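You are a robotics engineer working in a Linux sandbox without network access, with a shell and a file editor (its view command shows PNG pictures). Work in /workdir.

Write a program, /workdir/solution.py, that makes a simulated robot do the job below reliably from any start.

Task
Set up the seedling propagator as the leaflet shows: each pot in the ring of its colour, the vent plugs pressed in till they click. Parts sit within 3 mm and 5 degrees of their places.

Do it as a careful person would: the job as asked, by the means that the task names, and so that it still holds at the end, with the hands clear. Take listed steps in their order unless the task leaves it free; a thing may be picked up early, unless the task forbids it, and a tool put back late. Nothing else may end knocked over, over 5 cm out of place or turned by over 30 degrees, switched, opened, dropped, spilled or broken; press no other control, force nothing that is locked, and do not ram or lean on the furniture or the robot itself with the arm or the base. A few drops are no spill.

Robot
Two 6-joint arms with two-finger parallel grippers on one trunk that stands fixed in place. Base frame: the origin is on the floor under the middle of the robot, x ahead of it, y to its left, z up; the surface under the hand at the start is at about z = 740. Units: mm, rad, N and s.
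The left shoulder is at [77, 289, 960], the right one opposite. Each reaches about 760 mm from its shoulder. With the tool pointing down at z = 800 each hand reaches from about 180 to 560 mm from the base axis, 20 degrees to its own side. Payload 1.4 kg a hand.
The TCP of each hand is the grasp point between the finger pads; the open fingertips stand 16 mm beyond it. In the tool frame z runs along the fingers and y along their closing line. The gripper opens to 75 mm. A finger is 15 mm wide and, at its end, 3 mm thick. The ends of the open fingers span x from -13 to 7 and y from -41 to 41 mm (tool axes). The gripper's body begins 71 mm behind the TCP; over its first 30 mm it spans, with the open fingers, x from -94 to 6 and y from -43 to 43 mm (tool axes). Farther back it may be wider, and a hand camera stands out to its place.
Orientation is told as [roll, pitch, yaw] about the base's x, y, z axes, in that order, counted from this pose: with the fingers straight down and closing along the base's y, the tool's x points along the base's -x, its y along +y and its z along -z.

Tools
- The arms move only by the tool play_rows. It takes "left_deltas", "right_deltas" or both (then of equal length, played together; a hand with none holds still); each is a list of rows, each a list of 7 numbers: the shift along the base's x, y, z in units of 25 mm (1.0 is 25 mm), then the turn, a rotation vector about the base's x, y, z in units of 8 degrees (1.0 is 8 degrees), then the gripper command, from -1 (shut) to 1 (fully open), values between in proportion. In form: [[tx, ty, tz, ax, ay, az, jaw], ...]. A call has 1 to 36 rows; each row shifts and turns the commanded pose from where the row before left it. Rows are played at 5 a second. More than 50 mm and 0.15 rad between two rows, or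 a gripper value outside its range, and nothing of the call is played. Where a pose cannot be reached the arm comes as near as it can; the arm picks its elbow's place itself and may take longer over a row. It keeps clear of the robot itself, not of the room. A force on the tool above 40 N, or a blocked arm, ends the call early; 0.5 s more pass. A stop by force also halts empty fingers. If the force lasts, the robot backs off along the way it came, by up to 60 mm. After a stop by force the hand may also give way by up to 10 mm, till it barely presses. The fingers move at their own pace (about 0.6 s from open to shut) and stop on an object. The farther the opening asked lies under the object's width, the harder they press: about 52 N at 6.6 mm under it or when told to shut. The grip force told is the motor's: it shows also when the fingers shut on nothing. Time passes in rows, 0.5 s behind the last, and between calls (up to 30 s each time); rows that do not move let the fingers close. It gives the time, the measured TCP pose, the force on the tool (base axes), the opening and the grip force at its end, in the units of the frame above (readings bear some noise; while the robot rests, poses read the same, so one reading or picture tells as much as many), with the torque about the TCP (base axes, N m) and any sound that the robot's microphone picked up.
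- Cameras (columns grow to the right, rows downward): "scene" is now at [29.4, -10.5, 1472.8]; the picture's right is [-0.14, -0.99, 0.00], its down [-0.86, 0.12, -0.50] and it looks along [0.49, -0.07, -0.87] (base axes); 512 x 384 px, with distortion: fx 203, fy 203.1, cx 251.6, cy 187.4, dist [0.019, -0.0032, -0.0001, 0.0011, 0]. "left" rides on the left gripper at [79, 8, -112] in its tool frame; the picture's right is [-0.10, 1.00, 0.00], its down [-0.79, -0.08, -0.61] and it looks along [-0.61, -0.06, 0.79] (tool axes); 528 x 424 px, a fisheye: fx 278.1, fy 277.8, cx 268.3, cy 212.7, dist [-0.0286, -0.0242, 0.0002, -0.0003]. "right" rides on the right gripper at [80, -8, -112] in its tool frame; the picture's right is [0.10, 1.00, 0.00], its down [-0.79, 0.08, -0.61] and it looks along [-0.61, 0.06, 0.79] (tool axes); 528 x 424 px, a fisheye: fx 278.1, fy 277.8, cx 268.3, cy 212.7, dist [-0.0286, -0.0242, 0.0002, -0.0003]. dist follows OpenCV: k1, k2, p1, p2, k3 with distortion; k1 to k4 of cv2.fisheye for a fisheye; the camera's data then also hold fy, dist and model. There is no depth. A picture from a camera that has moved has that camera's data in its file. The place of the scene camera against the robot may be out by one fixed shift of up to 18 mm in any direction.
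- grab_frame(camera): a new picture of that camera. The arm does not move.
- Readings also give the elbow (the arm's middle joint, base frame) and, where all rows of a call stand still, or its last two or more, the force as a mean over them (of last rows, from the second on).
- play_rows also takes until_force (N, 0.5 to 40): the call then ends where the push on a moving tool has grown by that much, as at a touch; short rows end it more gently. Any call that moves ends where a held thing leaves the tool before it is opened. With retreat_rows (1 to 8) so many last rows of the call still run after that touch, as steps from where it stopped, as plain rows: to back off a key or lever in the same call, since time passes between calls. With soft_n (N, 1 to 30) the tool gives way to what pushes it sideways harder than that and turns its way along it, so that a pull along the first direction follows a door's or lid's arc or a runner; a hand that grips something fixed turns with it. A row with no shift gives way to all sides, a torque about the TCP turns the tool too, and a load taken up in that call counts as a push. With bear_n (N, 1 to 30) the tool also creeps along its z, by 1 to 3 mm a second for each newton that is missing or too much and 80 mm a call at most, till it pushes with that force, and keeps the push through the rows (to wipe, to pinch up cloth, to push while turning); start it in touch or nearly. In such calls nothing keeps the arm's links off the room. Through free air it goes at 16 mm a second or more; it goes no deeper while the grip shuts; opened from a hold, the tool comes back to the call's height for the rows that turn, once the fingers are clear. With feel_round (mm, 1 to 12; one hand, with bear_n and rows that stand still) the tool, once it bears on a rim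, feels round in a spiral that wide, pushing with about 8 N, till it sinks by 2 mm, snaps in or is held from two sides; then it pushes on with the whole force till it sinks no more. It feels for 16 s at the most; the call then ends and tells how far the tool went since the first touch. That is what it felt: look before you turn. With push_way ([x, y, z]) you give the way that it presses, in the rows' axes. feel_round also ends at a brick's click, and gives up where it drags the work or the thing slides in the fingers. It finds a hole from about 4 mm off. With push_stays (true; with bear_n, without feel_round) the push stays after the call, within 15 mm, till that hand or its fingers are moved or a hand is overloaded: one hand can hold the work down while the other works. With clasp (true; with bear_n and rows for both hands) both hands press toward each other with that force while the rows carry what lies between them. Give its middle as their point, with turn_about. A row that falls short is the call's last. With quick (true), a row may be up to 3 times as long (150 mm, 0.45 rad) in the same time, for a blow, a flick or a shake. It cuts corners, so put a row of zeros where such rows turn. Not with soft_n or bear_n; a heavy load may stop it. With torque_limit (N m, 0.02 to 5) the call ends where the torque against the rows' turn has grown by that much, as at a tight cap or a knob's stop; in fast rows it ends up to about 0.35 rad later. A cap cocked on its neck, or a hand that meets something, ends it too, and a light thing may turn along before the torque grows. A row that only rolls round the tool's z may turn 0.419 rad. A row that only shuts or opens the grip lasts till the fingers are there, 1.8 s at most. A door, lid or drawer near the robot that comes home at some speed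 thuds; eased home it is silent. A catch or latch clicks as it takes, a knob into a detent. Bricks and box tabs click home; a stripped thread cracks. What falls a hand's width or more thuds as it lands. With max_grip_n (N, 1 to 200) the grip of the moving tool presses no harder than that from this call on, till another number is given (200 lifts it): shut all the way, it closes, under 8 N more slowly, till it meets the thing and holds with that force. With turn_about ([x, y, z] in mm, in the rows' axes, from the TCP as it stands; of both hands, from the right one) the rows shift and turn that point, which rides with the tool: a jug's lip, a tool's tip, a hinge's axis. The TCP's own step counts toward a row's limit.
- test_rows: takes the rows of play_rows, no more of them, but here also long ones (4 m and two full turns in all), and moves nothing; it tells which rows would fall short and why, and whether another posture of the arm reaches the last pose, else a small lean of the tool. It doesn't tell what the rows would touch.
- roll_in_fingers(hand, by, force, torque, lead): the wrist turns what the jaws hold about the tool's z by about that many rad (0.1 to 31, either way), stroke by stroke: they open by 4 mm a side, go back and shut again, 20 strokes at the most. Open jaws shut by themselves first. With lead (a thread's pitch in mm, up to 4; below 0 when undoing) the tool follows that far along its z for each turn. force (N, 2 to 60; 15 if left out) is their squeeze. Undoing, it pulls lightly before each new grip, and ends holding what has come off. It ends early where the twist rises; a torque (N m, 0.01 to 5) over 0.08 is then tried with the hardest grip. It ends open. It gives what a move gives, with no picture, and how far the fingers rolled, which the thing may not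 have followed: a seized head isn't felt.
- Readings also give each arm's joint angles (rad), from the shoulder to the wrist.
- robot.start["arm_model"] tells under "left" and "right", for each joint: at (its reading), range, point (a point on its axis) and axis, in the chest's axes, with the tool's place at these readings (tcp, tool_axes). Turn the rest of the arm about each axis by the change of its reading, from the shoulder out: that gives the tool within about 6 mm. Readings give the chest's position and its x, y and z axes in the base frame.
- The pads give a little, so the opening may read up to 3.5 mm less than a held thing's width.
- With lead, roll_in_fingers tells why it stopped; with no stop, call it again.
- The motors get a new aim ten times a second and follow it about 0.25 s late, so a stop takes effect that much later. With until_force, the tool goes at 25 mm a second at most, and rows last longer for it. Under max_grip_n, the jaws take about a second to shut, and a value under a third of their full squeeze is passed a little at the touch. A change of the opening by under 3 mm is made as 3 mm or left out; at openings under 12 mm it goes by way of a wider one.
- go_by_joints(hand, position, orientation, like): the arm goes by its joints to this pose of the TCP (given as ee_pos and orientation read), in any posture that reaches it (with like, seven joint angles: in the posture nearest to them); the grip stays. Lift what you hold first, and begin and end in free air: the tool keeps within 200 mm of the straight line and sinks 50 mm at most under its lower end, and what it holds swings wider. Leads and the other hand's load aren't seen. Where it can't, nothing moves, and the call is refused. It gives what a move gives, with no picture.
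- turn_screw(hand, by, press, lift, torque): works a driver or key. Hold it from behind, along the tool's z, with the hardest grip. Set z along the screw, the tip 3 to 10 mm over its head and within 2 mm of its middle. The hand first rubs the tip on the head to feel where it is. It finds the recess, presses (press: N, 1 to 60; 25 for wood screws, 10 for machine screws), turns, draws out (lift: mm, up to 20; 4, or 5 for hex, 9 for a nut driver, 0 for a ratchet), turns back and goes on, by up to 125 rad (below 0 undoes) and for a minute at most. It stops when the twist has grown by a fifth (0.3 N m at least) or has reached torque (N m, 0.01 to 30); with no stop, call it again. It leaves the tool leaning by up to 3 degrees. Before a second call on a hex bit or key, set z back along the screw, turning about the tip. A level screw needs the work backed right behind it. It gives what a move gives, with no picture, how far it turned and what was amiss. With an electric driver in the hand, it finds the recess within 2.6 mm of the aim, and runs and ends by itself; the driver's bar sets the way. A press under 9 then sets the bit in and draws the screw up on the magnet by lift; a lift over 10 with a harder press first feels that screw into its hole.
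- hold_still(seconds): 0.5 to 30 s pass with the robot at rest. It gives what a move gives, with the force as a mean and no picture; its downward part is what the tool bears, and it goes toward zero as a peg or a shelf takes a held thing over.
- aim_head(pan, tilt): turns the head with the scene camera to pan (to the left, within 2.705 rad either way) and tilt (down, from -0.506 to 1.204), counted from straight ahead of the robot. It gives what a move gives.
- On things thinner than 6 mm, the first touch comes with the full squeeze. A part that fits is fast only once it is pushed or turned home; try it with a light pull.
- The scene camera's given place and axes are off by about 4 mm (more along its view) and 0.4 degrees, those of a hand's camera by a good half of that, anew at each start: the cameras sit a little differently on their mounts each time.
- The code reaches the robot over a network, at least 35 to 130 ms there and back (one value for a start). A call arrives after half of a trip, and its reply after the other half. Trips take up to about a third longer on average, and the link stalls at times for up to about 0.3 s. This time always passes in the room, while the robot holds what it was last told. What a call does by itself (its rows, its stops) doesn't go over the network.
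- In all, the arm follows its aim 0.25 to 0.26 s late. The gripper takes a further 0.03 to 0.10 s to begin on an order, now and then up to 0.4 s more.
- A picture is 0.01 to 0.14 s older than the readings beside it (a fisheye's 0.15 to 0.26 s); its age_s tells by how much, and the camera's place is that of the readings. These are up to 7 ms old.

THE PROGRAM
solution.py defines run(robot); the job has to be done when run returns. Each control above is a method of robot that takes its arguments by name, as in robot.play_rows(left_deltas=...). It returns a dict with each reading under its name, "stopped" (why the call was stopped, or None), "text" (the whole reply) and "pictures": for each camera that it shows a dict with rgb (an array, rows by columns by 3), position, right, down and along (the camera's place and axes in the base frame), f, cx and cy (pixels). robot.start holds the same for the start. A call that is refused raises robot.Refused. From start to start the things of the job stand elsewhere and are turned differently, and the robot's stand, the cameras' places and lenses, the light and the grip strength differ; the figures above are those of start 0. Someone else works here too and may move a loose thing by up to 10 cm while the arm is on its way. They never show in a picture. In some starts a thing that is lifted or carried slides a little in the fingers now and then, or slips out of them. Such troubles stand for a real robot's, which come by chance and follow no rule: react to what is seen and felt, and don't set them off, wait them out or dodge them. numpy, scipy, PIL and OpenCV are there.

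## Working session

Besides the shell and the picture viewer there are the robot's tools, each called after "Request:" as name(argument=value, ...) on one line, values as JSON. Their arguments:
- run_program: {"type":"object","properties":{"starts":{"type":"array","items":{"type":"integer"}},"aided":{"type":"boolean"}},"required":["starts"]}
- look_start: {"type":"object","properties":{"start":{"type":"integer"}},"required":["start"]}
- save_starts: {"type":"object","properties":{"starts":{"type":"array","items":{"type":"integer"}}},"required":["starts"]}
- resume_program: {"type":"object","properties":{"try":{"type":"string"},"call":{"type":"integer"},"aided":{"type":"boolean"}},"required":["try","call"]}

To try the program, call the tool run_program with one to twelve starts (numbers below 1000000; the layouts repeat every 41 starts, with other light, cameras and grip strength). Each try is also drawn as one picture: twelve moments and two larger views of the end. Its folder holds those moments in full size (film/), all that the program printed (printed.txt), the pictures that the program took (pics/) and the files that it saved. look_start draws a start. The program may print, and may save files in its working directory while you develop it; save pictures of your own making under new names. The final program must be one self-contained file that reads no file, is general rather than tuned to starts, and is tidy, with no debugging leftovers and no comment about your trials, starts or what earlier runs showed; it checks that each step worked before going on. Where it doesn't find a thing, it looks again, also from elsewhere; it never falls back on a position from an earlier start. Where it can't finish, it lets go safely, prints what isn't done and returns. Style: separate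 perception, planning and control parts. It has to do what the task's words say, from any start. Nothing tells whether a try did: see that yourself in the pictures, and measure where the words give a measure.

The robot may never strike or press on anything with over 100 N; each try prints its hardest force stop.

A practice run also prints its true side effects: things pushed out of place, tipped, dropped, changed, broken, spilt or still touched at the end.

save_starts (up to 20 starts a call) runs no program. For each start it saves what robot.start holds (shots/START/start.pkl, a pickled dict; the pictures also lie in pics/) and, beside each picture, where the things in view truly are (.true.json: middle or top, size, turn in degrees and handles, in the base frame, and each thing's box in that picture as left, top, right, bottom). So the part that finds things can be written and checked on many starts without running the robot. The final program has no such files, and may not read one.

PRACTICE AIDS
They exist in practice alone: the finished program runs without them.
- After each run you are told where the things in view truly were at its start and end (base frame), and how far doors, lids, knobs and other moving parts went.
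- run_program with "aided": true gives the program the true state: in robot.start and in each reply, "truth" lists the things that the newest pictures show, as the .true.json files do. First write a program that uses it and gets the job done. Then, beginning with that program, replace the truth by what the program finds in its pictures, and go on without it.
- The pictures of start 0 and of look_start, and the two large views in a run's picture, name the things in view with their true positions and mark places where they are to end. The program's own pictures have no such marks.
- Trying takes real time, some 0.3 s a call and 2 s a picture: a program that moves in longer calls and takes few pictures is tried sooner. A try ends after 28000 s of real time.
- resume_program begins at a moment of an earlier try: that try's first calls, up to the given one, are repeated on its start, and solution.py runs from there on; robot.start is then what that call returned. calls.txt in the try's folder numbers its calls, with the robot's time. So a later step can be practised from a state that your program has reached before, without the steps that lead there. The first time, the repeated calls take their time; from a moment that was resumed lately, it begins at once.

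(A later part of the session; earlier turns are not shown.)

```bash
cd /workdir && cat src/b_models.py
```

```text
class Grip:
    """A way to hold a part: where, along which line and how hard the fingers close, and how low their tips go."""

    def __init__(self, place, azimuth, width, low, top, squeeze=200, cost=0.0):
        self.place, self.azimuth, self.width, self.low, self.top = place, azimuth, width, low, top
        self.squeeze, self.cost, self.depth = squeeze, cost, top - low

    def opening(self, gap):
        return min(round(self.width + gap), 75)

    def tool(self, tilt):
        """The tool's pose in the part's frame, leaning by the tilt about the closing line."""
        axes = about_z(self.azimuth - np.pi / 2) @ about_y(-tilt) @ FINGERS_DOWN
        height = self.low + 7 * (np.cos(tilt) + abs(np.sin(tilt)))
        return make_pose(np.r_[self.place, height] - axes @ PAD_MIDDLE, axes)


class Kind:
    """The shape of a part. Its frame has the origin in the middle of its foot, x along its length and z up."""

    def __init__(self, name, solids, marks=(), grips=(), is_round=False, bulk=None, veil=None, backdrops=(), snaps=False):
        self.name, self.solids, self.marks, self.grips, self.is_round = name, solids, marks, grips, is_round
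        self.bulk, self.veil, self.backdrops, self.snaps = bulk or solids, veil, backdrops, snaps
        self.vertices = np.vstack([solid.vertices for solid in solids])
        self.hull = box(*np.c_[self.vertices.min(0), self.vertices.max(0)])
        self.half, self.height = self.vertices[:, :2].max(0), self.vertices[:, 2].max()
        self.turns = np.array([make_pose(axes=about_z(a * DEG)) for a in range(0, 360, 15 if is_round else 180)])

    def sole(self, margin):
        """Points all over the part's footprint, widened by a margin."""
        xs, ys = (np.linspace(-half, half, int(half / 9) + 2) for half in self.half + margin)
        return np.array(list(itertools.product(xs, ys, [0])))

    def edges(self, eye, spacing):
        """The edge points that the part does not hide itself: places, directions, outward ways and colours."""
        found = []
        for solid in (solid for solid in self.solids if solid.colour):
            points, ways = along_line(solid.outline(eye), eye, spacing)
            outward = unit(np.cross(ways, points - eye))
            outward *= np.sign(((points - solid.centre) * outward).sum(1))[:, None]
            beside, keep = points + 0.8 * outward, np.ones(len(points), bool)
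            for other in (other for other in self.solids if other is not solid):
                if other.colour == solid.colour:
                    keep &= ~other.blocks(eye, eye + 3 * (beside - eye), 0)
                elif not other.clear and not solid.clear:
                    keep &= ~other.blocks(eye, beside, 0)
            found.append((points[keep], ways[keep], outward[keep], np.full(keep.sum(), COLOURS.index(solid.colour))))
        for mark in (mark for mark in self.marks if mark.shows_from(eye)):
            points, ways = along_line(mark.corners, eye, spacing)
            outward = np.cross(ways, UP)
            keep = mark.only * (unit(eye - points) * outward).sum(1) >= 0.08 * abs(mark.only)
            for other in (other for other in self.solids if not other.clear):
                keep &= ~other.blocks(eye, points + 3.5 * unit(eye - points), 0.3)
            outward = outward if mark.inside else -outward
            found.append((points[keep], ways[keep], outward[keep], np.full(keep.sum(), COLOURS.index(mark.colour))))
        return [np.concatenate(column) for column in zip(*found)]


def bevelled_box(half_x, half_y, low, high, bevel, colour, clear=False):
    rings = [rectangle(half_x - dx, half_y - dy, z) for z in (low, high - bevel) for dx, dy in ((bevel, 0), (0, bevel))]
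    return Solid(np.vstack([*rings, rectangle(half_x - bevel, half_y - bevel, high)]), colour, clear)


def make_tray():
    solids = [bevelled_box(101, 66, 0, RIM, 1.6, "green", clear=True), box((-100, 100), (-65, 65), (0, TRAY_FLOOR - 1))]
    grips = []
    for side in (1, -1):
        for inner_x, inner_y, top in ((97.8, 63, RIM - 0.3), (91, 55.8, LEDGE)):
            solids += [box((side * inner_x, side * 100), (-65, 65), (0, top)),
                       box((-100, 100), (side * inner_y, side * 65), (0, top))]
        grips += [Grip((side * 96, 0), 0, 10, 12, RIM), Grip((0, side * 61), np.pi / 2, 10, 12, RIM)]
    steps = [(97.8, 63, RIM, False), (97.8, 63, LEDGE, True), (91, 55.8, LEDGE, False), (91, 55.8, TRAY_FLOOR, True)]
    marks = [Mark(rectangle(x, y, z), "light", inside, -1, 300) for x, y, z, inside in steps]
    return Kind("tray", solids, marks, grips, bulk=solids[1:])


def make_rack():
    """The rack is held by a tab or, where those are out of reach, by the edge of its plate beside a hole."""
    solids, grips = [box((-89.6, 89.6), (-54.55, 54.55), (PLATE - 1, PLATE), "pale")], []
    for side in (1, -1):
        solids += [box((-3.5, 3.5), (side * 26, side * 52), (PLATE, 44))]
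        solids += [box((x - 4, x + 4), (side * 46, side * 53), (0, PLATE - 1)) for x in (-84, 84)]
        grips += [Grip((0, side * 39), 0, 7, 28, 44), Grip((0, side * 39), np.pi / 2, 26, 28, 44)]
    marks = [Mark(circle(11.75, PLATE), "light", False, 1)]
    for colour, (x, y) in RINGS.items():
        marks += [Mark(circle(24.5, PLATE + 0.2, (x, y)), colour, True),
                  Mark(circle(19.25, PLATE + 0.2, (x, y)), colour, False, 1)]
        grips += [Grip((np.sign(x) * 81, y), 0, 16, 12, PLATE, cost=6),
                  Grip((x, np.sign(y) * 49), np.pi / 2, 10, 12, PLATE, cost=6)]
    rings = [Solid(np.vstack([circle(24.5, z, RINGS[colour], 16) for z in (PLATE - 1, PLATE)]), colour) for colour in RINGS]
    return Kind("rack", solids, marks, grips, backdrops=[solids[0], *rings])


def make_dome():
    shell = Solid(np.vstack([rectangle(95.1, 59.6, 0), rectangle(95.1, 59.6, 10.5), rectangle(87.4, 52.8, ROOF + 0.6)]),
                  "pale", clear=True)
    marks = [Mark(rectangle(95.1, 59.6, 10.5), "light", True, -1), Mark(rectangle(93.8, 59.1, 10.5), "light", False, 1)]
    for x in VENTS:
        marks += [Mark(circle(14, ROOF, (x, 0)), "green", True), Mark(circle(9.55, ROOF, (x, 0)), "green", False)]
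    return Kind("dome", [shell, bevelled_box(6.5, 23.55, ROOF + 0.6, 100, 1.2, "green")], marks,
                [Grip((0, 0), 0, 13, 84, 100), Grip((0, 0), np.pi / 2, 47, 84, 100)], veil=shell)


def make_pot(colour):
    shade = "pale" if colour == "white" else colour
    solids = [lathe([(15.4, 0), (19.1, 33.6)], shade), lathe([(21, 33.6), (21, 43.3)], shade),
              lathe([(3, 43.3), (15, 56), (12, 68)], count=10)]
    marks = [Mark(circle(18.9, 43.3), colour, False, within=260)]
    if colour == "white":
        marks.append(Mark(circle(21, 43.3), colour, True, within=260))
    return Kind(colour + " pot", solids, marks, [Grip((0, 0), 0, 42, 31, 45, 25)], True)


def make_tube():
    solids = [lathe([(9.6, 0), (10.88, 1.2), (10.88, 43.7), (10.55, 44)], "dark")]
    return Kind("tube", solids, [Mark(circle(7.3, 42.5), "dark", True, -1)], [Grip((0, 0), 0, 22, 30, 44)], True)


def make_float():
    solids = [lathe([(6.4, 0), (6.77, 0.6), (6.77, 30.1), (3.1, 31.1)], "coral"), lathe([(3.1, 31), (3.1, 50)], "coral"),
              lathe([(3.1, 49.5), (5.83, 51.8), (5.83, 65.3), (5.1, 66)], "coral")]
    return Kind("float", solids, [], [Grip((0, 0), 0, 12, 52, 66)], True)


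def make_plug():
    solids = [lathe([(13.8, STUB - 0.3), (13.8, 18.5), (12.3, 20)], "red"), lathe([(9, 0), (9, STUB)], count=12)]
    marks = [Mark(circle(9.6, 20), "dark", True, within=210), Mark(circle(7.9, 20), "dark", False, within=210)]
    return Kind("plug", solids, marks, [Grip((0, 0), 0, 28, 10, 20)], True, snaps=True)


def make_deck():
    return Kind("deck", [box((-100, DECK_FRONT), (-455, 455), (DECK_TOP - 20, DECK_TOP))])


class OpenFingers:
    """The outline of the open fingers, as the hand's own camera sees it."""
    name, solids, is_round = "fingers", (), False
    OUTLINE = np.array([[-46.9, 1.95, -32.8], [-7.05, 0, 13.9], [7.9, 0, 14.1], [6.6, 3.04, 12], [6.1, 7.72, -12.1],
                        [7.3, 22.65, -51.3]])

    def __init__(self, opening):
        self.outlines = [(self.OUTLINE + [0, opening / 2, 0]) * [1, side, 1] for side in (1, -1)]

    def edges(self, eye, spacing):
        found = []
        for outline, k in itertools.product(self.outlines, (0, 3, 4)):
            points = np.linspace(outline[k], outline[k + 1], 32)[3:-3]
            ways = np.tile(unit(outline[k + 1] - outline[k]), (len(points), 1))
            outward = unit(np.cross(ways, points - eye))
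            outward *= np.sign(outward[:, 1] * outline[0, 1])[:, None] * (1 if k else -1)
            found.append((points, ways, outward, np.full(len(points), COLOURS.index("dark"))))
        return [np.concatenate(column) for column in zip(*found)]


# Level cuts through a finger: z, the ends in x, and the thickness.
FINGER_CUTS = np.array([[15, -7, 8, 3], [-12, -29, 7, 8], [-51, -62, 7, 23], [-70, -80, 7, 24]], float)


@functools.lru_cache(maxsize=None)
def hand_kind(opening):
    """The fingers and the gripper's body in the tool's frame."""
    solids = [box((-94, 8), (-60, 60), (-101, -68))]
    for side, cuts in itertools.product((1, -1), (FINGER_CUTS[:2], FINGER_CUTS[1:])):
        solids.append(Solid([(x, side * (opening / 2 + y), z) for z, *xs, thick in cuts for x in xs for y in (0, thick)]))
    return Kind("hand", solids)


@functools.lru_cache(maxsize=None)
def hand_points(opening):
    """Points on the fingers, and on the body, the wrist and the camera with some room around, in the tool's frame."""
    points = []
    for z in (15, 11, 6, 0, -8, -18, -30, -45, -60):
        back, front, thick = (np.interp(-z, -FINGER_CUTS[:, 0], FINGER_CUTS[:, k]) for k in (1, 2, 3))
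        points += [(x, side * (opening / 2 + y), z) for x in np.linspace(back, front, 3) for y in (0, thick)
                   for side in (1, -1)]
    points += itertools.product(np.linspace(-100, 12, 5), np.linspace(-60, 60, 6), [-66])
    points += itertools.product([-100, 12], np.linspace(-60, 60, 6), [-105])
    points += itertools.product([5], [-30, 0, 30], [-140, -180, -220, -260])
    points += [(87 + x, y, z - 122) for x, z, _ in circle(25, 0, count=8) for y in (-28, 0, 28)]
    return np.array(points, float)


class Arm:
    """The kinematics of one arm."""
    LIMITS = np.array([[-2.583, 3.019], [-1.536, 2.059], [0.35, 3.054], [-1.536, 1.536], [0.035, 3.107], [-2.059, 2.059]])
    STIFFNESS = 1000 * np.array([80.0, 80, 80, 10, 10, 10])
    SHOULDER, UPPER, FORE, WRIST, TOOL = 20, 264, np.array([245, 0, 60]), 74, np.array([44, 0, 166.3])
    FLANGE = np.array([[0, 0, 1], [0, 1, 0], [-1, 0, 0]], float)

    def __init__(self, side):
        self.side, self.sign = side, 1 if side == "left" else -1
        self.base = np.array([60.0, 300 * self.sign, 960])

    def chain(self, joints):
        """The tool's pose, and the twist that each joint gives it (velocity at the origin, then the axis)."""
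        ways = np.array([[0, 0, -self.sign], [0, 1, 0], [0, 1, 0], [0, 1, 0], [0, 0, self.sign], [-self.sign, 0, 0]])
        links = [[self.SHOULDER, 0, 0], [0, 0, self.UPPER], self.FORE, [self.WRIST, 0, 0], [0, 0, 0],
                 self.FLANGE @ self.TOOL]
        point, axes, points, lines = self.base, np.eye(3), [], []
        for angle, way, link in zip(joints - np.array([0, 0, 1, 0, 1, 0]) * np.pi / 2, ways, links):
            points.append(point)
            lines.append(axes @ way)
            axes = axes @ turn(angle * way)
            point = point + axes @ link
        return make_pose(point, axes @ self.FLANGE), np.c_[np.cross(points, lines), lines].T

    def forward(self, joints):
        return self.chain(joints)[0]

    def jacobian(self, joints, point):
        """How a point that rides with the tool shifts, and how the tool turns, with each joint."""
        twists = self.chain(joints)[1]
        return np.vstack([twists[:3] + np.cross(twists[3:].T, point).T, twists[3:]])

    def inverse(self, poses):
        """The joints for one or many poses of the tool; the arm is stretched where a pose is out of reach."""
        axes = poses[..., :3, :3]
        x, y, z = np.moveaxis(poses[..., :3, 3] - axes @ self.TOOL - self.base, -1, 0)
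        yaw = np.arctan2(y, x)
        cos, sin, flange = np.cos(yaw)[..., None], np.sin(yaw)[..., None], axes @ self.FLANGE.T
        ahead, aside = cos * flange[..., 0, :] + sin * flange[..., 1, :], cos * flange[..., 1, :] - sin * flange[..., 0, :]
        pitch = np.arctan2(-flange[..., 2, 0], ahead[..., 0])
        out, up = np.hypot(x, y) - self.SHOULDER - self.WRIST * np.cos(pitch), z + self.WRIST * np.sin(pitch)
        fore = length(self.FORE)
        bend = np.arccos(np.clip((out ** 2 + up ** 2 - self.UPPER ** 2 - fore ** 2) / (2 * self.UPPER * fore), -1, 0.989))
        shoulder = np.arctan2(out, up) - np.arctan2(fore * np.sin(bend), self.UPPER + fore * np.cos(bend))
        elbow = bend + np.arctan2(self.FORE[2], self.FORE[0])
        return np.stack([-self.sign * yaw, shoulder, elbow, pitch - shoulder - elbow + np.pi / 2,
                         np.pi / 2 + self.sign * np.arcsin(np.clip(aside[..., 0], -1, 1)),
                         -self.sign * np.arctan2(-aside[..., 2], aside[..., 1])], -1)

    def margin(self, joints):
        """How far the joints are from the nearest limit; the stretched arm counts as one."""
        return np.minimum(joints - self.LIMITS[:, 0], self.LIMITS[:, 1] - joints).min(-1)

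    def within(self, joints):
        return np.clip(joints, self.LIMITS[:, 0] + 0.04, self.LIMITS[:, 1] - 0.04)
```

```bash
cd /workdir && sed -n 1,330p src/c_percep.py
```

```text
# ======================================================================================================================
# Perception
# ======================================================================================================================

WOOD_CHROMA = np.array([0.13, -0.17])
# For the first six COLOURS, seen from the wood's chroma: hue (degrees), its half width, least and full strength.
HUES = [(192, 27, 0.14, 0.36), (135, 25, 0.27, 0.45), (277, 20, 0.12, 0.35), (326, 24, 0.10, 0.30),
        (339, 17, 0.20, 0.50), (4, 15, 0.18, 0.45)]
# Through the dome only these colours show, as a faint tint.
VEILED = [COLOURS.index(colour) for colour in ("blue", "yellow", "orange", "coral")]
TINTS = np.array([[np.cos(hue * DEG), np.sin(hue * DEG)] for hue, *_ in HUES]) / 0.14


def spread(level=0.0, upright=0.0, tilt=0.0, yaw=0.0):
    """Standard deviations of a pose: in x and y, in z, and (in degrees) about x and y and about z."""
    return np.array([level, level, upright, tilt * DEG, tilt * DEG, yaw * DEG])


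# How a part may lie off in the fingers (in the tool's axes) when they have just closed, and how it may slide there.
IN_HAND = np.array([0.8, 0.5, 0.8, 0.6 * DEG, 1.5 * DEG, 0.6 * DEG])
SLIDING = np.array([0.7, 0.1, 0.7, 0.2 * DEG, 1.2 * DEG, 0.2 * DEG])


class View:
    """A picture of a hand's fisheye camera, with one map for each colour that the parts have."""

    def __init__(self, picture, camera):
        self.rgb = picture["rgb"].astype(np.float32)
        self.size = np.array(self.rgb.shape[1::-1])
        self.focal = np.array([picture["f"], picture["fy"]])
        self.middle = np.array([picture["cx"], picture["cy"]])
        self.dist = np.r_[1, picture["dist"]]
        self.field = self.shows(np.indices(self.size).T)
        self.chroma, light = self._against_wood(camera)
        self.maps = self._colour_maps(self.chroma, light)

    def pixels(self, local):
        """The pixels of points given in the camera's own frame."""
        radius = np.hypot(local[..., 0], local[..., 1]) + 1e-9
        angle = np.minimum(np.arctan2(radius, local[..., 2]), 1.4)
        bent = angle * np.polyval(self.dist[::-1], angle ** 2)
        return local[..., :2] * (bent / radius)[..., None] * self.focal + self.middle

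    def shows(self, pixels):
        return ((pixels > 4) & (pixels < self.size - 5)).all(-1) & (length(pixels - self.middle) < 0.93 * self.focal[0])

    @staticmethod
    def sample(image, pixels):
        """An image's values at a two-dimensional array of pixels."""
        return cv2.remap(image, pixels.astype(np.float32), None, cv2.INTER_LINEAR, borderMode=cv2.BORDER_REPLICATE)

    def lookup(self, pixels, colours, veiled):
        """How much of its own colour each pixel has."""
        column, row = np.moveaxis(np.clip(np.rint(pixels), 0, self.size - 1).astype(int), -1, 0)
        values = self.maps[row, column, colours]
        if veiled.any():
            values = np.where(veiled, (self.chroma[row, column] * TINTS[colours * veiled]).sum(-1), values)
        return values

    def _against_wood(self, camera):
        """Chroma and brightness, counted from those of the table's wood to be rid of the camera's colour cast."""
        logs = np.log(cv2.GaussianBlur(self.rgb, (0, 0), 0.7) + 12)
        chroma, light = logs[..., [0, 2]] - logs[..., 1:2], logs.mean(-1)
        table = np.moveaxis(np.mgrid[200:760:8, -560:480:8, TABLE:TABLE + 1], 0, -1)[:, :, 0]
        spots = self.pixels(carry(inverse(camera), table))
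        tones, lights = (self.sample(image, spots)[self.shows(spots)] for image in (chroma, light))
        wood, level = WOOD_CHROMA, np.median(light)
        for reach in (0.15, 0.1, 0.07):
            alike = (length(tones - wood) < reach) & (lights > 4.1)
            if alike.sum() > 20:
                wood, level = np.median(tones[alike], 0), np.median(lights[alike])
        return chroma - wood.astype(np.float32), light - np.float32(level)

    @staticmethod
    def _colour_maps(away, light):
        hue, strength = np.arctan2(away[..., 1], away[..., 0]) / np.float32(DEG), length(away)
        maps = [ramp(strength, low, high) * ramp(np.abs((hue - middle + 180) % 360 - 180), width + 6, width - 6)
                for middle, width, low, high in HUES]
        neutral = ramp(away @ np.float32([-0.6, 0.8]), 0.03, 0.15) * ramp(length(away + WOOD_CHROMA), 0.28, 0.16)
        pale = neutral * ramp(light, -0.75, -0.45)
        return np.stack([*maps, pale, 0.6 * pale + light, light / 0.6, -light / 0.6], -1).astype(np.float32)


class HeadView(View):
    """A picture of the head's camera, which has an ordinary lens."""

    def pixels(self, local):
        flat = np.clip(local[..., :2] / np.maximum(local[..., 2:], 1), -1.7, 1.7)
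        return flat * np.polyval(self.dist[2::-1], (flat ** 2).sum(-1))[..., None] * self.focal + self.middle

    def shows(self, pixels):
        return ((pixels > 1) & (pixels < self.size - 2)).all(-1)


def camera_pose(picture):
    axes = np.array([picture["right"], picture["down"], picture["along"]], float).T
    return make_pose(picture["position"], turn(turn_vector(axes)))


def find_leaflets(picture):
    """The poses of the leaflets' feet, from the paper's lower and side edges in a picture of the head's camera."""
    camera = camera_pose(picture)
    view = HeadView(picture, camera)
    paper = cv2.GaussianBlur(np.clip(view.maps[..., COLOURS.index("white")], 0, 1), (0, 0), 0.6)
    probes = []
    for inset in (7, -12):
        edge = [(inset, y) for y in np.linspace(-195, 195, 14)]
        edge += [(up, side * (LEAFLET_HALF - inset)) for up in np.linspace(20, 140, 7) for side in (1, -1)]
        probes += [(up * np.sin(LEAFLET_LEAN), y, up * np.cos(LEAFLET_LEAN)) for up, y in edge]
    feet = np.moveaxis(np.mgrid[500:960:6, -700:900:8, TABLE:TABLE + 1], 0, -1).reshape(-1, 1, 3)
    yaws, scores = np.arange(-20, 21, 2) * DEG, []
    for yaw in yaws:
        values = view.sample(paper, view.pixels(carry(inverse(camera), feet + probes @ about_z(yaw).T)))
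        inside, outside = np.split(values, 2, axis=1)
        scores.append((inside - outside).mean(1))
    best, found = np.max(scores, 0), []
    while best.max() > 0.42:
        k = np.argmax(best)
        found.append(make_pose(feet[k, 0], about_z(yaws[np.argmax(np.array(scores)[:, k])])))
        print('leaflet', found[-1][:2, 3], best[k])  # dbg
        best[np.abs(feet[:, 0, 1] - feet[k, 0, 1]) < 2 * LEAFLET_HALF] = 0
    return found


class Frame:
    """A pose relative to a parent frame, or to the base if it has none."""

    def __init__(self, parent=None, pose=np.eye(4)):
        self.parent, self.pose = parent, pose

    @property
    def world(self):
        return self.parent.world @ self.pose if self.parent else self.pose

    def lineage(self):
        return [self] + (self.parent.lineage() if self.parent else [])

    @property
    def root(self):
        return self.lineage()[-1]

    def move_by(self, step):
        self.pose = nudged(self.pose, step)

    def twists(self):
        """The twist in the base frame that each of the six numbers of a step gives."""
        axes = self.parent.world[:3, :3] if self.parent else np.eye(3)
        return np.block([[axes, np.cross(self.world[:3, 3], axes.T).T], [np.zeros((3, 3)), axes]])


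class Thing(Frame):
    def __init__(self, kind, parent=None, pose=np.eye(4)):
        super().__init__(parent, pose)
        self.kind = kind

    @property
    def middle(self):
        return carry(self.world, self.kind.hull.centre)

    def spread(self, level, upright=0.0, tilt=0.0, yaw=0.0):
        """Standard deviations for this thing's pose. How a round thing is turned does not matter."""
        return spread(level, upright, tilt, 0 if self.kind.is_round and lean(self.world) < 1 else yaw)


class Posture(Frame):
    """The tool's pose as the joints' readings give it, with offsets for the sag that the motors do not see."""

    def __init__(self, arm, parent):
        super().__init__(parent)
        self.arm, self.joints, self.offsets = arm, np.zeros(6), np.zeros(6)

    def read(self, joints):
        self.joints = joints
        self.pose, self._twists = self.arm.chain(joints + self.offsets)

    def move_by(self, step):
        self.offsets = self.offsets + step
        self.read(self.joints)

    def twists(self):
        return self._twists


class Belief:
    """The frames whose poses are estimated, with the covariance of their errors (a Kalman filter's state)."""

    def __init__(self):
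        self.frames, self.covariance = [], np.zeros((0, 0))

    def slot(self, frame):
        return slice(6 * self.frames.index(frame), 6 * self.frames.index(frame) + 6)

    def reset(self, frame, deviations, keep=0.0):
        """Forgets the frame's error, or all but a part of it, and gives it these deviations anew."""
        if frame not in self.frames:
            self.frames.append(frame)
            self.covariance = np.pad(self.covariance, (0, 6))
        self.covariance[self.slot(frame)] *= keep
        self.covariance[:, self.slot(frame)] *= keep
        self.loosen(frame, np.maximum(deviations, spread(0.02, 0.02, 0.005, 0.005)) * np.sqrt(1 - keep ** 2))

    def loosen(self, frame, deviations, pivot=None):
        """Adds doubt to a frame's pose; it turns about its origin or about a pivot, given in its parent's frame."""
        steps = np.diag(deviations)
        if pivot is not None:
            steps[:3] += np.cross(steps[3:].T, frame.pose[:3, 3] - pivot).T
        self.covariance[self.slot(frame), self.slot(frame)] += steps @ steps.T

    def slopes(self, frame, points, ways):
        """How points that ride on a frame shift along the given ways, for a step of each estimated frame."""
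        wrenches, slopes = np.c_[ways, np.cross(points, ways)], np.zeros((len(points), len(self.covariance)))
        for link in (link for link in frame.lineage() if link in self.frames):
            slopes[:, self.slot(link)] = wrenches @ link.twists()
        return slopes

    def pin(self, frame, deviation):
        """Takes in that the frame's origin is where it is thought to be, within this deviation."""
        slopes = self.slopes(frame, np.tile(frame.world[:3, 3], (3, 1)), np.eye(3))
        shared = slopes @ self.covariance
        self.covariance -= shared.T @ np.linalg.solve(shared @ slopes.T + deviation ** 2 * np.eye(3), shared)


class Track:
    """What one picture shows of one thing: how many edge points, which part of all, and how well they match."""

    def __init__(self, thing):
        self.thing, self.count, self.seen, self.match, self.fill = thing, 0, 0.0, 0.0, 0.0

    def choose_edges(self, view, camera, screens):
        """Picks the edge points that are neither hidden nor seen against their own colour; gives their number."""
        own, eye = self.thing.world, camera[:3, 3]
        edges = self.thing.kind.edges(carry(inverse(own), eye), 0.011)
        world = carry(own, edges[0])
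        keep = view.shows(view.pixels(carry(inverse(camera), world)))
        veiled, mute = np.zeros((2, len(world)), bool)
        world += 2.5 * unit(eye - world)
        for other in screens:
            back = inverse(other.world)
            start, ends = carry(back, eye), carry(back, world)
            if other is not self.thing and keep.any() and other.kind.hull.blocks(start, ends, 2).any():
                for solid in (solid for solid in other.kind.solids if not solid.clear):
                    keep &= ~solid.blocks(start, ends, 1.0)
                if other.kind.veil:
                    veiled |= other.kind.veil.blocks(start, ends, 0)
            for backdrop in other.kind.backdrops if self.thing.kind.is_round else ():
                mute |= (edges[3] == COLOURS.index(backdrop.colour)) & backdrop.blocks(start, 2 * ends - start, 0)
        self.seen = (keep & ~veiled).sum() / max(len(keep), 1)
        keep &= ~mute & (~veiled | np.isin(edges[3], VEILED))
        self.points, self.ways, self.outward, self.colours, self.veiled = (array[keep] for array in (*edges, veiled))
        self.count = int(keep.sum())
        return self.count

    @property
    def good(self):
        return self.count >= 10 and self.match >= 0.42

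    @property
    def convincing(self):
        return self.match >= 0.6 and self.in_view > 0.5

    @property
    def absent(self):
        return self.in_view > 0.7 and self.match < 0.3

    @property
    def quality(self):
        return self.match * ramp(self.fill, 0.15, 0.6)

    @property
    def evidence(self):
        return self.count * (self.match - 0.35)

    @property
    def in_view(self):
        return np.sqrt(ramp(self.count, 8, 24 if self.thing.kind.is_round else 150) * ramp(self.seen, 0.1, 0.8))


class Fit:
    """Updates a belief from one picture, by fitting the things' outlines to the edges in it."""

    def __init__(self, view, camera, belief, things, screens):
        self.view, self.camera, self.belief, self.screens = view, camera, belief, screens
        self.tracks = {thing: Track(thing) for thing in things}
        self.prior = np.linalg.inv(belief.covariance)
        self.normal, self.drift = self.prior, np.zeros(len(self.prior))

    def run(self):
        """Fits all things, then fits again without those that the picture does not bear out."""
        tracks = self._settle(list(self.tracks.values()), (6, 4, 3, 2), search=True)
        self._settle([track for track in tracks if track.good], (2, 1.5))
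        self.belief.covariance = np.linalg.inv(self.normal)
        return self.tracks

    def _settle(self, tracks, reaches, search=False):
        for k, reach in enumerate(reaches):
            if k % 2 == 0:
                tracks = [track for track in tracks if track.choose_edges(self.view, self.camera.world, self.screens) >= 10]
            for track in tracks:
                self._find_edges(track, reach, self._best_shift(track) if search and k == 0 else 0)
            for scale in (reach, reach / 2, reach / 3):
                self._improve(tracks, scale)
        return tracks

    def _draw(self, track):
        """The pixels of the edge points, and the normals there, which point away from the colour."""
        to_camera = inverse(self.camera.world) @ track.thing.world
        pixels, ahead, out = (self.view.pixels(carry(to_camera, track.points + 0.05 * way))
                              for way in (0, track.ways, track.outward))
        normals = unit(ahead - pixels)[:, ::-1] * [1, -1]
        track.normals = normals * np.where(((out - pixels) * normals).sum(1) < 0, -1, 1)[:, None]
        track.found = pixels
        return pixels, track.normals

    def _best_shift(self, track):
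        """The shift in the picture, within the belief's doubt, at which the outline meets its colours best."""
        pixels, normals = self._draw(track)
        slopes = self._misses(track)[1][::4]
        reach = min(3.5 * np.sqrt(((slopes @ self.belief.covariance) * slopes).sum(1).max()), 40)
        if reach < 3:
            return 0
        stride = max(1, len(pixels) // 90)
        pixels, normals, *colours = (array[::stride] for array in (pixels, normals, track.colours, track.veiled))
        shifts = 2.0 * np.array(list(itertools.product(range(-int(reach / 2), int(reach / 2) + 1), repeat=2)))
        spots = pixels + shifts[:, None]
        fall = self.view.lookup(spots - 2 * normals, *colours) - self.view.lookup(spots + 2 * normals, *colours)
        return shifts[np.argmax(np.clip(fall, -0.3, 0.6).mean(1) * (1 - 0.25 * (length(shifts) / reach) ** 2))]

    def _find_edges(self, track, reach, shift):
```

```bash
cd /workdir && sed -n 331,622p src/c_percep.py
```

```text
        """Searches across each edge point for the end of its colour, then for the steepest change beside that."""
        pixels, normals = self._draw(track)
        steps = np.arange(-reach - 3, reach + 3.1, 0.5)
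        lines = [(pixels + shift + k * normals[:, ::-1] * [1, -1])[:, None] + steps[:, None] * normals[:, None]
                 for k in (-1, 0, 1)]
        colour = sum(self.view.lookup(line, track.colours[:, None], track.veiled[:, None]) for line in lines) / 3
        rgb = sum(self.view.sample(self.view.rgb, line) for line in lines) / 3
        fall = -6.4 * ndimage.gaussian_filter1d(colour, 1.5, order=1, mode="nearest")
        steep = length(ndimage.gaussian_filter1d(rgb, 1.2, axis=1, order=1, mode="nearest"))
        rows = np.arange(len(pixels))
        best = np.argmax((fall * np.exp(-0.5 * (steps / reach) ** 2))[:, 6:-6], 1) + 6
        strength = ramp(fall[rows, best], 0.05, 0.3)
        for _ in range(3):
            best += np.argmax([steep[rows, best + k] for k in (-1, 0, 1)], 0) - 1
        before, peak, after = (steep[rows, best + k] for k in (-1, 0, 1))
        offset = steps[best] + 0.25 * np.clip((before - after) / np.minimum(before - 2 * peak + after, -1e-6), -1, 1)
        track.found = pixels + shift + offset[:, None] * normals
        track.weights = strength * ramp(peak, 0.7, 2.5) * (peak >= np.maximum(before, after))
        filled = np.clip(colour[:, 1:len(steps) // 2].max(1), 0, 1)
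        track.fill = np.average(filled, weights=1.001 - (track.colours == COLOURS.index("light")))

    def _misses(self, track):
        """How far each edge point lies from its edge (pixels), and how that changes with the belief's frames."""
        points = carry(track.thing.world, track.points)
        moved = carry(inverse(self.camera.world), points + np.vstack([np.zeros(3), 0.01 * np.eye(3)])[:, None])
        across = ((self.view.pixels(moved) - track.found) * track.normals).sum(-1)
        slope = (across[1:] - across[0]).T / 0.01
        return across[0], self.belief.slopes(track.thing, points, slope) - self.belief.slopes(self.camera, points, slope)

    def _improve(self, tracks, scale):
        """One robust Gauss-Newton step. The errors along one outline are alike, so many points count for less each.

        Blur makes a small part look wider or narrower than it is, so its width is not taken to tell its distance.
        """
        self.normal, pull = self.prior.copy(), self.prior @ self.drift
        for track in tracks:
            miss, slopes = self._misses(track)
            trust = track.weights / (1 + (miss / scale) ** 2) / (max(0.45, 0.4 * scale) ** 2 * (1 + track.count / 60))
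            swell = trust @ slopes / (trust.sum() + 1 / (0.6 if track.thing.kind.is_round else 0.1) ** 2)
            self.normal += (slopes - swell).T @ (trust[:, None] * slopes)
            pull += (slopes - swell).T @ (trust * miss)
            track.match = (np.minimum(2 * track.weights, 1) * ramp(np.abs(miss), 1.6, 0.8)).mean()
        step = -np.linalg.solve(self.normal, pull)
        self.drift += step
        for frame in self.belief.frames:
            frame.move_by(step[self.belief.slot(frame)])


def try_pose(shot, thing, deviations, screens):
    """Fits a stand-in for a part from a guessed pose, with the camera held fixed; gives its track."""
    belief = Belief()
    belief.reset(thing, deviations)
    return Fit(shot.view, Frame(pose=shot.camera), belief, [thing], screens).run()[thing]


class Finder:
    """Searches a stretch of the table for parts, in one picture that is laid flat at several heights."""
    CELL, LEVEL, RIM, COARSE = 3.0, 6.0, 45, 4

    def __init__(self, shot, area):
        self.shot, self.view, self.corner = shot, shot.view, np.r_[area[0], TABLE]
        nodes = (np.arange(0, (b - a) / self.CELL + 2 * self.RIM, self.COARSE) for a, b in zip(*area))
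        x, y = ((cells + (self.COARSE - 1) / 2 - self.RIM) * self.CELL for cells in nodes)
        self.nodes = self.corner + np.stack(np.meshgrid(x, y, [0], indexing="ij"), -1)[:, :, 0]

    def _flat(self, level, colour):
        """How much of a colour each cell of a level plane has."""
        pixels = self.view.pixels(carry(inverse(self.shot.camera), self.nodes + self.LEVEL * level * UP))
        pixels = cv2.resize(pixels.astype(np.float32), None, fx=self.COARSE, fy=self.COARSE)
        image = np.clip(self.view.maps[..., colour], 0, 1) * self.view.field
        return cv2.GaussianBlur(self.view.sample(image, pixels), (0, 0), 0.6)

    @staticmethod
    def _probes(kind, rest):
        """Points just inside and just outside the outline of a part that rests so, with their colours and signs."""
        standing = kind.is_round and lean(rest) < 1
        points, _, outward, colours = kind.edges(carry(inverse(rest), [-280 * standing, 0, 400]), 0.012)
        chosen = np.flatnonzero(colours != COLOURS.index("light"))
        chosen = chosen[::max(1, len(chosen) // 40)]
        inside, outside = (2.5, 6) if kind.is_round else (3, 9)
        probes = np.vstack([points[chosen] - inside * outward[chosen], points[chosen] + outside * outward[chosen]])
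        return carry(rest, probes), np.tile(colours[chosen], 2), np.repeat([1, -1], len(chosen)) / len(chosen)

    def guesses(self, kind, rest, count):
        """The poses at which the probes meet their colours best."""
        probes, colours, signs = self._probes(kind, rest)
        rows, columns = self.COARSE * np.array(self.nodes.shape[:2]) - 2 * self.RIM
        flat = functools.lru_cache(maxsize=None)(self._flat)
        yaws = np.arange(0, 360, (45 if lean(rest) < 1 else 15) if kind.is_round else 8) * DEG
        scores = np.zeros((len(yaws), rows, columns), np.float32)
        for score, yaw in zip(scores, yaws):
            cells = np.rint(probes @ about_z(yaw).T / [self.CELL, self.CELL, self.LEVEL]).astype(int)
            for (i, j, level), colour, sign in zip(cells + [self.RIM, self.RIM, 0], colours, signs):
                score += np.float32(sign) * flat(level, colour)[i:i + rows, j:j + columns]
        best = scores.max(0)
        peaks = np.argwhere((best == ndimage.maximum_filter(best, 13)) & (best > 0.2))
        peaks = sorted(peaks, key=lambda peak: -best[tuple(peak)])[:count]
        return [make_pose(self.corner + [self.CELL * i, self.CELL * j, 0], about_z(yaws[scores[:, i, j].argmax()]))
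                for i, j in peaks]

    def find(self, kind, rest, screens, count=4):
        """Sightings of a kind of part that rests in a given way: how sure each is, and its pose."""
        eye, sightings = self.shot.camera[:3, 3], []
        for guess in self.guesses(kind, rest, count):
            deviations = spread(7, 10, 2, 0 if kind.is_round and lean(rest) < 1 else 6)
            track = try_pose(self.shot, Thing(kind, pose=guess @ rest), deviations, screens)
            foot = track.thing.pose @ inverse(rest)
            place = eye + (foot[:3, 3] - eye) * (TABLE - eye[2]) / (foot[2, 3] - eye[2])
            sightings.append((track.quality * track.in_view, make_pose(place, about_z(heading(foot))) @ rest))
        return sightings


class Eye:
    """The frames that lead from one arm's readings to its true tool and camera, each with its own kind of error."""
    PLAY = spread(1.3, 1.2, 0.22, 0.2)
    SAG = np.array([0.008, 0.01, 0.018, 0.026, 0.028, 0.04])

    def __init__(self, arm, mount, belief):
        self.arm, self.belief, self.last_joints = arm, belief, None
        self.base = Frame()
        self.posture = Posture(arm, self.base)
        self.flange = Frame(self.posture)
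        self.tool = Frame(self.flange)
        self.camera = Frame(self.tool, mount)
        self.posture.read(arm.inverse(make_pose([380, 280 * arm.sign, 900], FINGERS_DOWN)))
        for frame, deviations in ((self.base, spread(7, 5)), (self.posture, self.SAG), (self.flange, spread(7, 5)),
                                  (self.tool, self.PLAY), (self.camera, spread(2.5, 2.5, 0.2, 0.2))):
            belief.reset(frame, deviations)
        belief.pin(self.tool, 3)

    def move_to(self, joints):
        """Takes the joints' readings at a new picture; the farther they moved, the less of the old play holds."""
        moved = 0 if self.last_joints is None else np.abs(joints - self.last_joints).sum()
        keep = 0.9 * np.exp(-moved / 0.4)
        self.posture.read(joints)
        self.tool.pose, self.last_joints = nudged(np.eye(4), keep * step_between(np.eye(4), self.tool.pose)), joints
        self.belief.reset(self.tool, self.PLAY, keep)
        self.belief.loosen(self.posture, np.full(6, 0.0015 * np.sqrt(moved)))

    def joints_for(self, tools):
        """The readings at which the true tool has one or many given poses."""
        poses = inverse(self.base.pose) @ tools @ inverse(self.flange.pose @ self.tool.pose)
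        return self.arm.inverse(poses) - self.posture.offsets

    def tool_at(self, joints):
        return self.base.pose @ self.arm.forward(joints + self.posture.offsets) @ self.flange.pose @ self.tool.pose


def squeezed(thing, hold, tool):
    """The pose that a thing takes when the fingers close on it: square to their pads and midway between them."""
    own, across = thing.world, tool[:3, 1]
    line = unit(across - own[:3, 2] * (own[:3, 2] @ across)) if thing.kind.is_round else own[:3, :3] @ hold[:3, 1]
    pivot = make_pose(carry(own @ hold, PAD_MIDDLE))
    step = np.r_[across * (across @ (tool[:3, 3] - pivot[:3, 3])), turn_between(line, across)]
    return nudged(pivot, step) @ inverse(pivot) @ own


def slid(pose, angle, way):
    """The pose, in the tool's frame, of a held part that has turned between the pads and slid some way down."""
    return make_pose(PAD_MIDDLE, about_y(angle)) @ make_pose(-PAD_MIDDLE) @ pose @ make_pose(-way * UP)


class Shot:
    """A picture with the readings that belong to it."""

    def __init__(self, eye, picture, opening, held):
        self.eye, self.joints, self.opening = eye, eye.posture.joints, opening
        self.tool, self.camera = eye.tool.world, eye.camera.world
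        self.view = View(picture, self.camera)
        self.load = [(held.kind, held.pose)] if held else []

    def riders(self, tool):
        """The hand and what it holds, with the tool at a given pose."""
        return [Thing(kind, pose=tool @ pose) for kind, pose in [(hand_kind(round(self.opening)), np.eye(4)), *self.load]]


class Scene:
    """All that is known of the parts and of the hands' true poses."""
    WHOLE_TABLE = np.array([[170, -740], [850, 580]])

    def __init__(self, parts):
        self.belief, self.parts, self.deck = Belief(), parts, Thing(make_deck())
        self.lost, self.doubted = set(parts), set()

    @property
    def things(self):
        """The parts whose places are known."""
        return [part for part in self.parts if self.lost.isdisjoint(part.lineage())]

    def attach(self, thing, parent, deviations, world=None):
        """Ties a thing to the frame that now carries it (None for the table)."""
        world = thing.world if world is None else world
        thing.parent, thing.pose = parent, inverse(parent.world) @ world if parent else world
        self.belief.reset(thing, deviations)
        self.lost.discard(thing)
        self.doubted.discard(thing)

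    def screens(self, shot, subject, tool=None):
        """What may hide a subject in a shot, or would if the shot were taken with the tool at another pose."""
        standing = [thing for thing in self.things if thing is not subject and shot.eye.tool not in thing.lineage()]
        riders = shot.riders(shot.tool if tool is None else tool)
        return [self.deck, *standing, *(riders[:1] if subject.parent is shot.eye.tool else riders)]

    def would_see(self, shot, tool, thing):
        """Which part of a thing's edges a shot would show if it were taken with the tool at another pose."""
        track = Track(thing)
        track.choose_edges(shot.view, tool @ shot.eye.camera.pose, self.screens(shot, thing, tool))
        return track.seen

    def calibrate(self, shot):
        """Finds how the camera sits on the hand, from the outline of the open fingers."""
        fingers = Thing(OpenFingers(shot.opening), shot.eye.tool)
        Fit(shot.view, shot.eye.camera, self.belief, [fingers], []).run()

    def observe(self, shot):
        """Updates the poses from a shot and notes the things that it misses; gives the track of each thing."""
        shot.eye.move_to(shot.joints)
        things = self.things
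        for thing in things:
            self.belief.loosen(thing, thing.spread(0.2, yaw=0.05) * (0.4 if thing.parent else 1))
        hand = Thing(hand_kind(round(shot.opening)), shot.eye.tool)
        tracks = Fit(shot.view, shot.eye.camera, self.belief, things, [*things, hand, self.deck]).run()
        shot.tool, shot.camera = shot.eye.tool.world, shot.eye.camera.world
        self.doubted |= {thing for thing in things if tracks[thing].absent}
        self.doubted -= {thing for thing in things if tracks[thing].good and tracks[thing].in_view > 0.5}
        return tracks

    def refit(self, thing, shot, parent, poses, deviations, least_count=10):
        """Tries other poses for a thing, in a parent's frame, and takes one that the shot bears out much better."""
        frame, screens = Frame(pose=parent.world), self.screens(shot, thing)
        poses = [inverse(frame.pose) @ thing.world, *poses]
        tracks = [try_pose(shot, Thing(thing.kind, frame, pose), deviations, screens) for pose in poses]
        best = max(tracks, key=lambda track: track.evidence)
        better = best.good and best.count >= least_count and best.evidence > 1.15 * max(tracks[0].evidence, 0) + 2
        DBG.note("   refit", *[f"{t.count}/{t.match:.2f}/t{lean(t.thing.world) / DEG:.0f}" for t in (tracks[0], best)], better)  # dbg
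        if better:
            self.attach(thing, parent, deviations, best.thing.world)
        return better

    def is_taken(self, kind, pose):
        """Whether a known thing already stands where this one is thought to be."""
        middle = carry(pose, kind.hull.centre)
        return any(other.kind.hull.distance(carry(inverse(other.world), middle)) < 6 for other in self.things)

    def support(self, thing, pose, shots):
        """How well all shots together bear out a small part near this pose, and the pose that they agree on."""
        guess, belief, sure, total = Thing(thing.kind, pose=pose), Belief(), 0, 0.4
        belief.reset(guess, spread(6, 0, 0, 0 if lean(pose) < 1 else 4))
        for shot in sorted(shots, key=lambda shot: length(shot.camera[:3, 3] - pose[:3, 3])):
            belief.loosen(guess, spread(1.2, 0.5))
            track = Fit(shot.view, Frame(pose=shot.camera), belief, [guess], self.screens(shot, thing)).run()[guess]
            sure, total = sure + track.quality * track.in_view ** 2, total + track.in_view ** 2
        return sure / total, make_pose([*guess.pose[:2, 3], pose[2, 3]], guess.pose[:3, :3])

    def locate(self, thing, finders):
        """Looks for a lost thing all over the finders' shots, and enters it if it is there."""
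        kind, sightings = thing.kind, []
        found = [s for finder in finders for s in finder.find(kind, np.eye(4), self.screens(finder.shot, thing))]
        for quality, pose in sorted(found, key=lambda sighting: -sighting[0]):
            is_new = all(length(pose[:2, 3] - other[:2, 3]) > 14 for _, other in sightings)
            if quality > 0.5 and is_new and not self.is_taken(kind, pose):
                sightings.append((quality, pose))
        if kind.is_round:
            sightings = [self.support(thing, pose, [finder.shot for finder in finders]) for _, pose in sightings[:7]]
        quality, pose = max(sightings, key=lambda sighting: sighting[0], default=(0, None))
        if quality > 0.5:
            if kind.name == "tray" and pose[:3, 0] @ thing.world[:3, 0] < 0:
                pose = pose @ kind.turns[1]
            self.attach(thing, None, spread(6) if kind.is_round else spread(25, yaw=4), pose)
        return quality > 0.5

    def relocate(self, thing, shots):
        """Looks for a thing around its last place; tells whether it was found."""
        area = np.clip(thing.world[:2, 3] + [[-170], [170]], *self.WHOLE_TABLE)
        self.lost.add(thing)
        found = self.locate(thing, [Finder(shot, area) for shot in shots])
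        self.lost.discard(thing)
        if found:
            self.observe(shots[-1])
        return found

    def survey(self, shots):
        """Finds the large parts first: they show how the arms sag, which sharpens the search for the small ones."""
        for large in (True, False):
            finders = [Finder(shot, self.WHOLE_TABLE) for shot in shots]
            for thing in (part for part in self.parts if part in self.lost and part.kind.is_round != large):
                if self.locate(thing, finders) and large:
                    for shot in sorted(shots, key=lambda shot: length(shot.camera[:3, 3] - thing.pose[:3, 3])):
                        self.observe(shot)
                    finders = [Finder(shot, self.WHOLE_TABLE) for shot in shots]
            for shot in shots:
                self.observe(shot)
```

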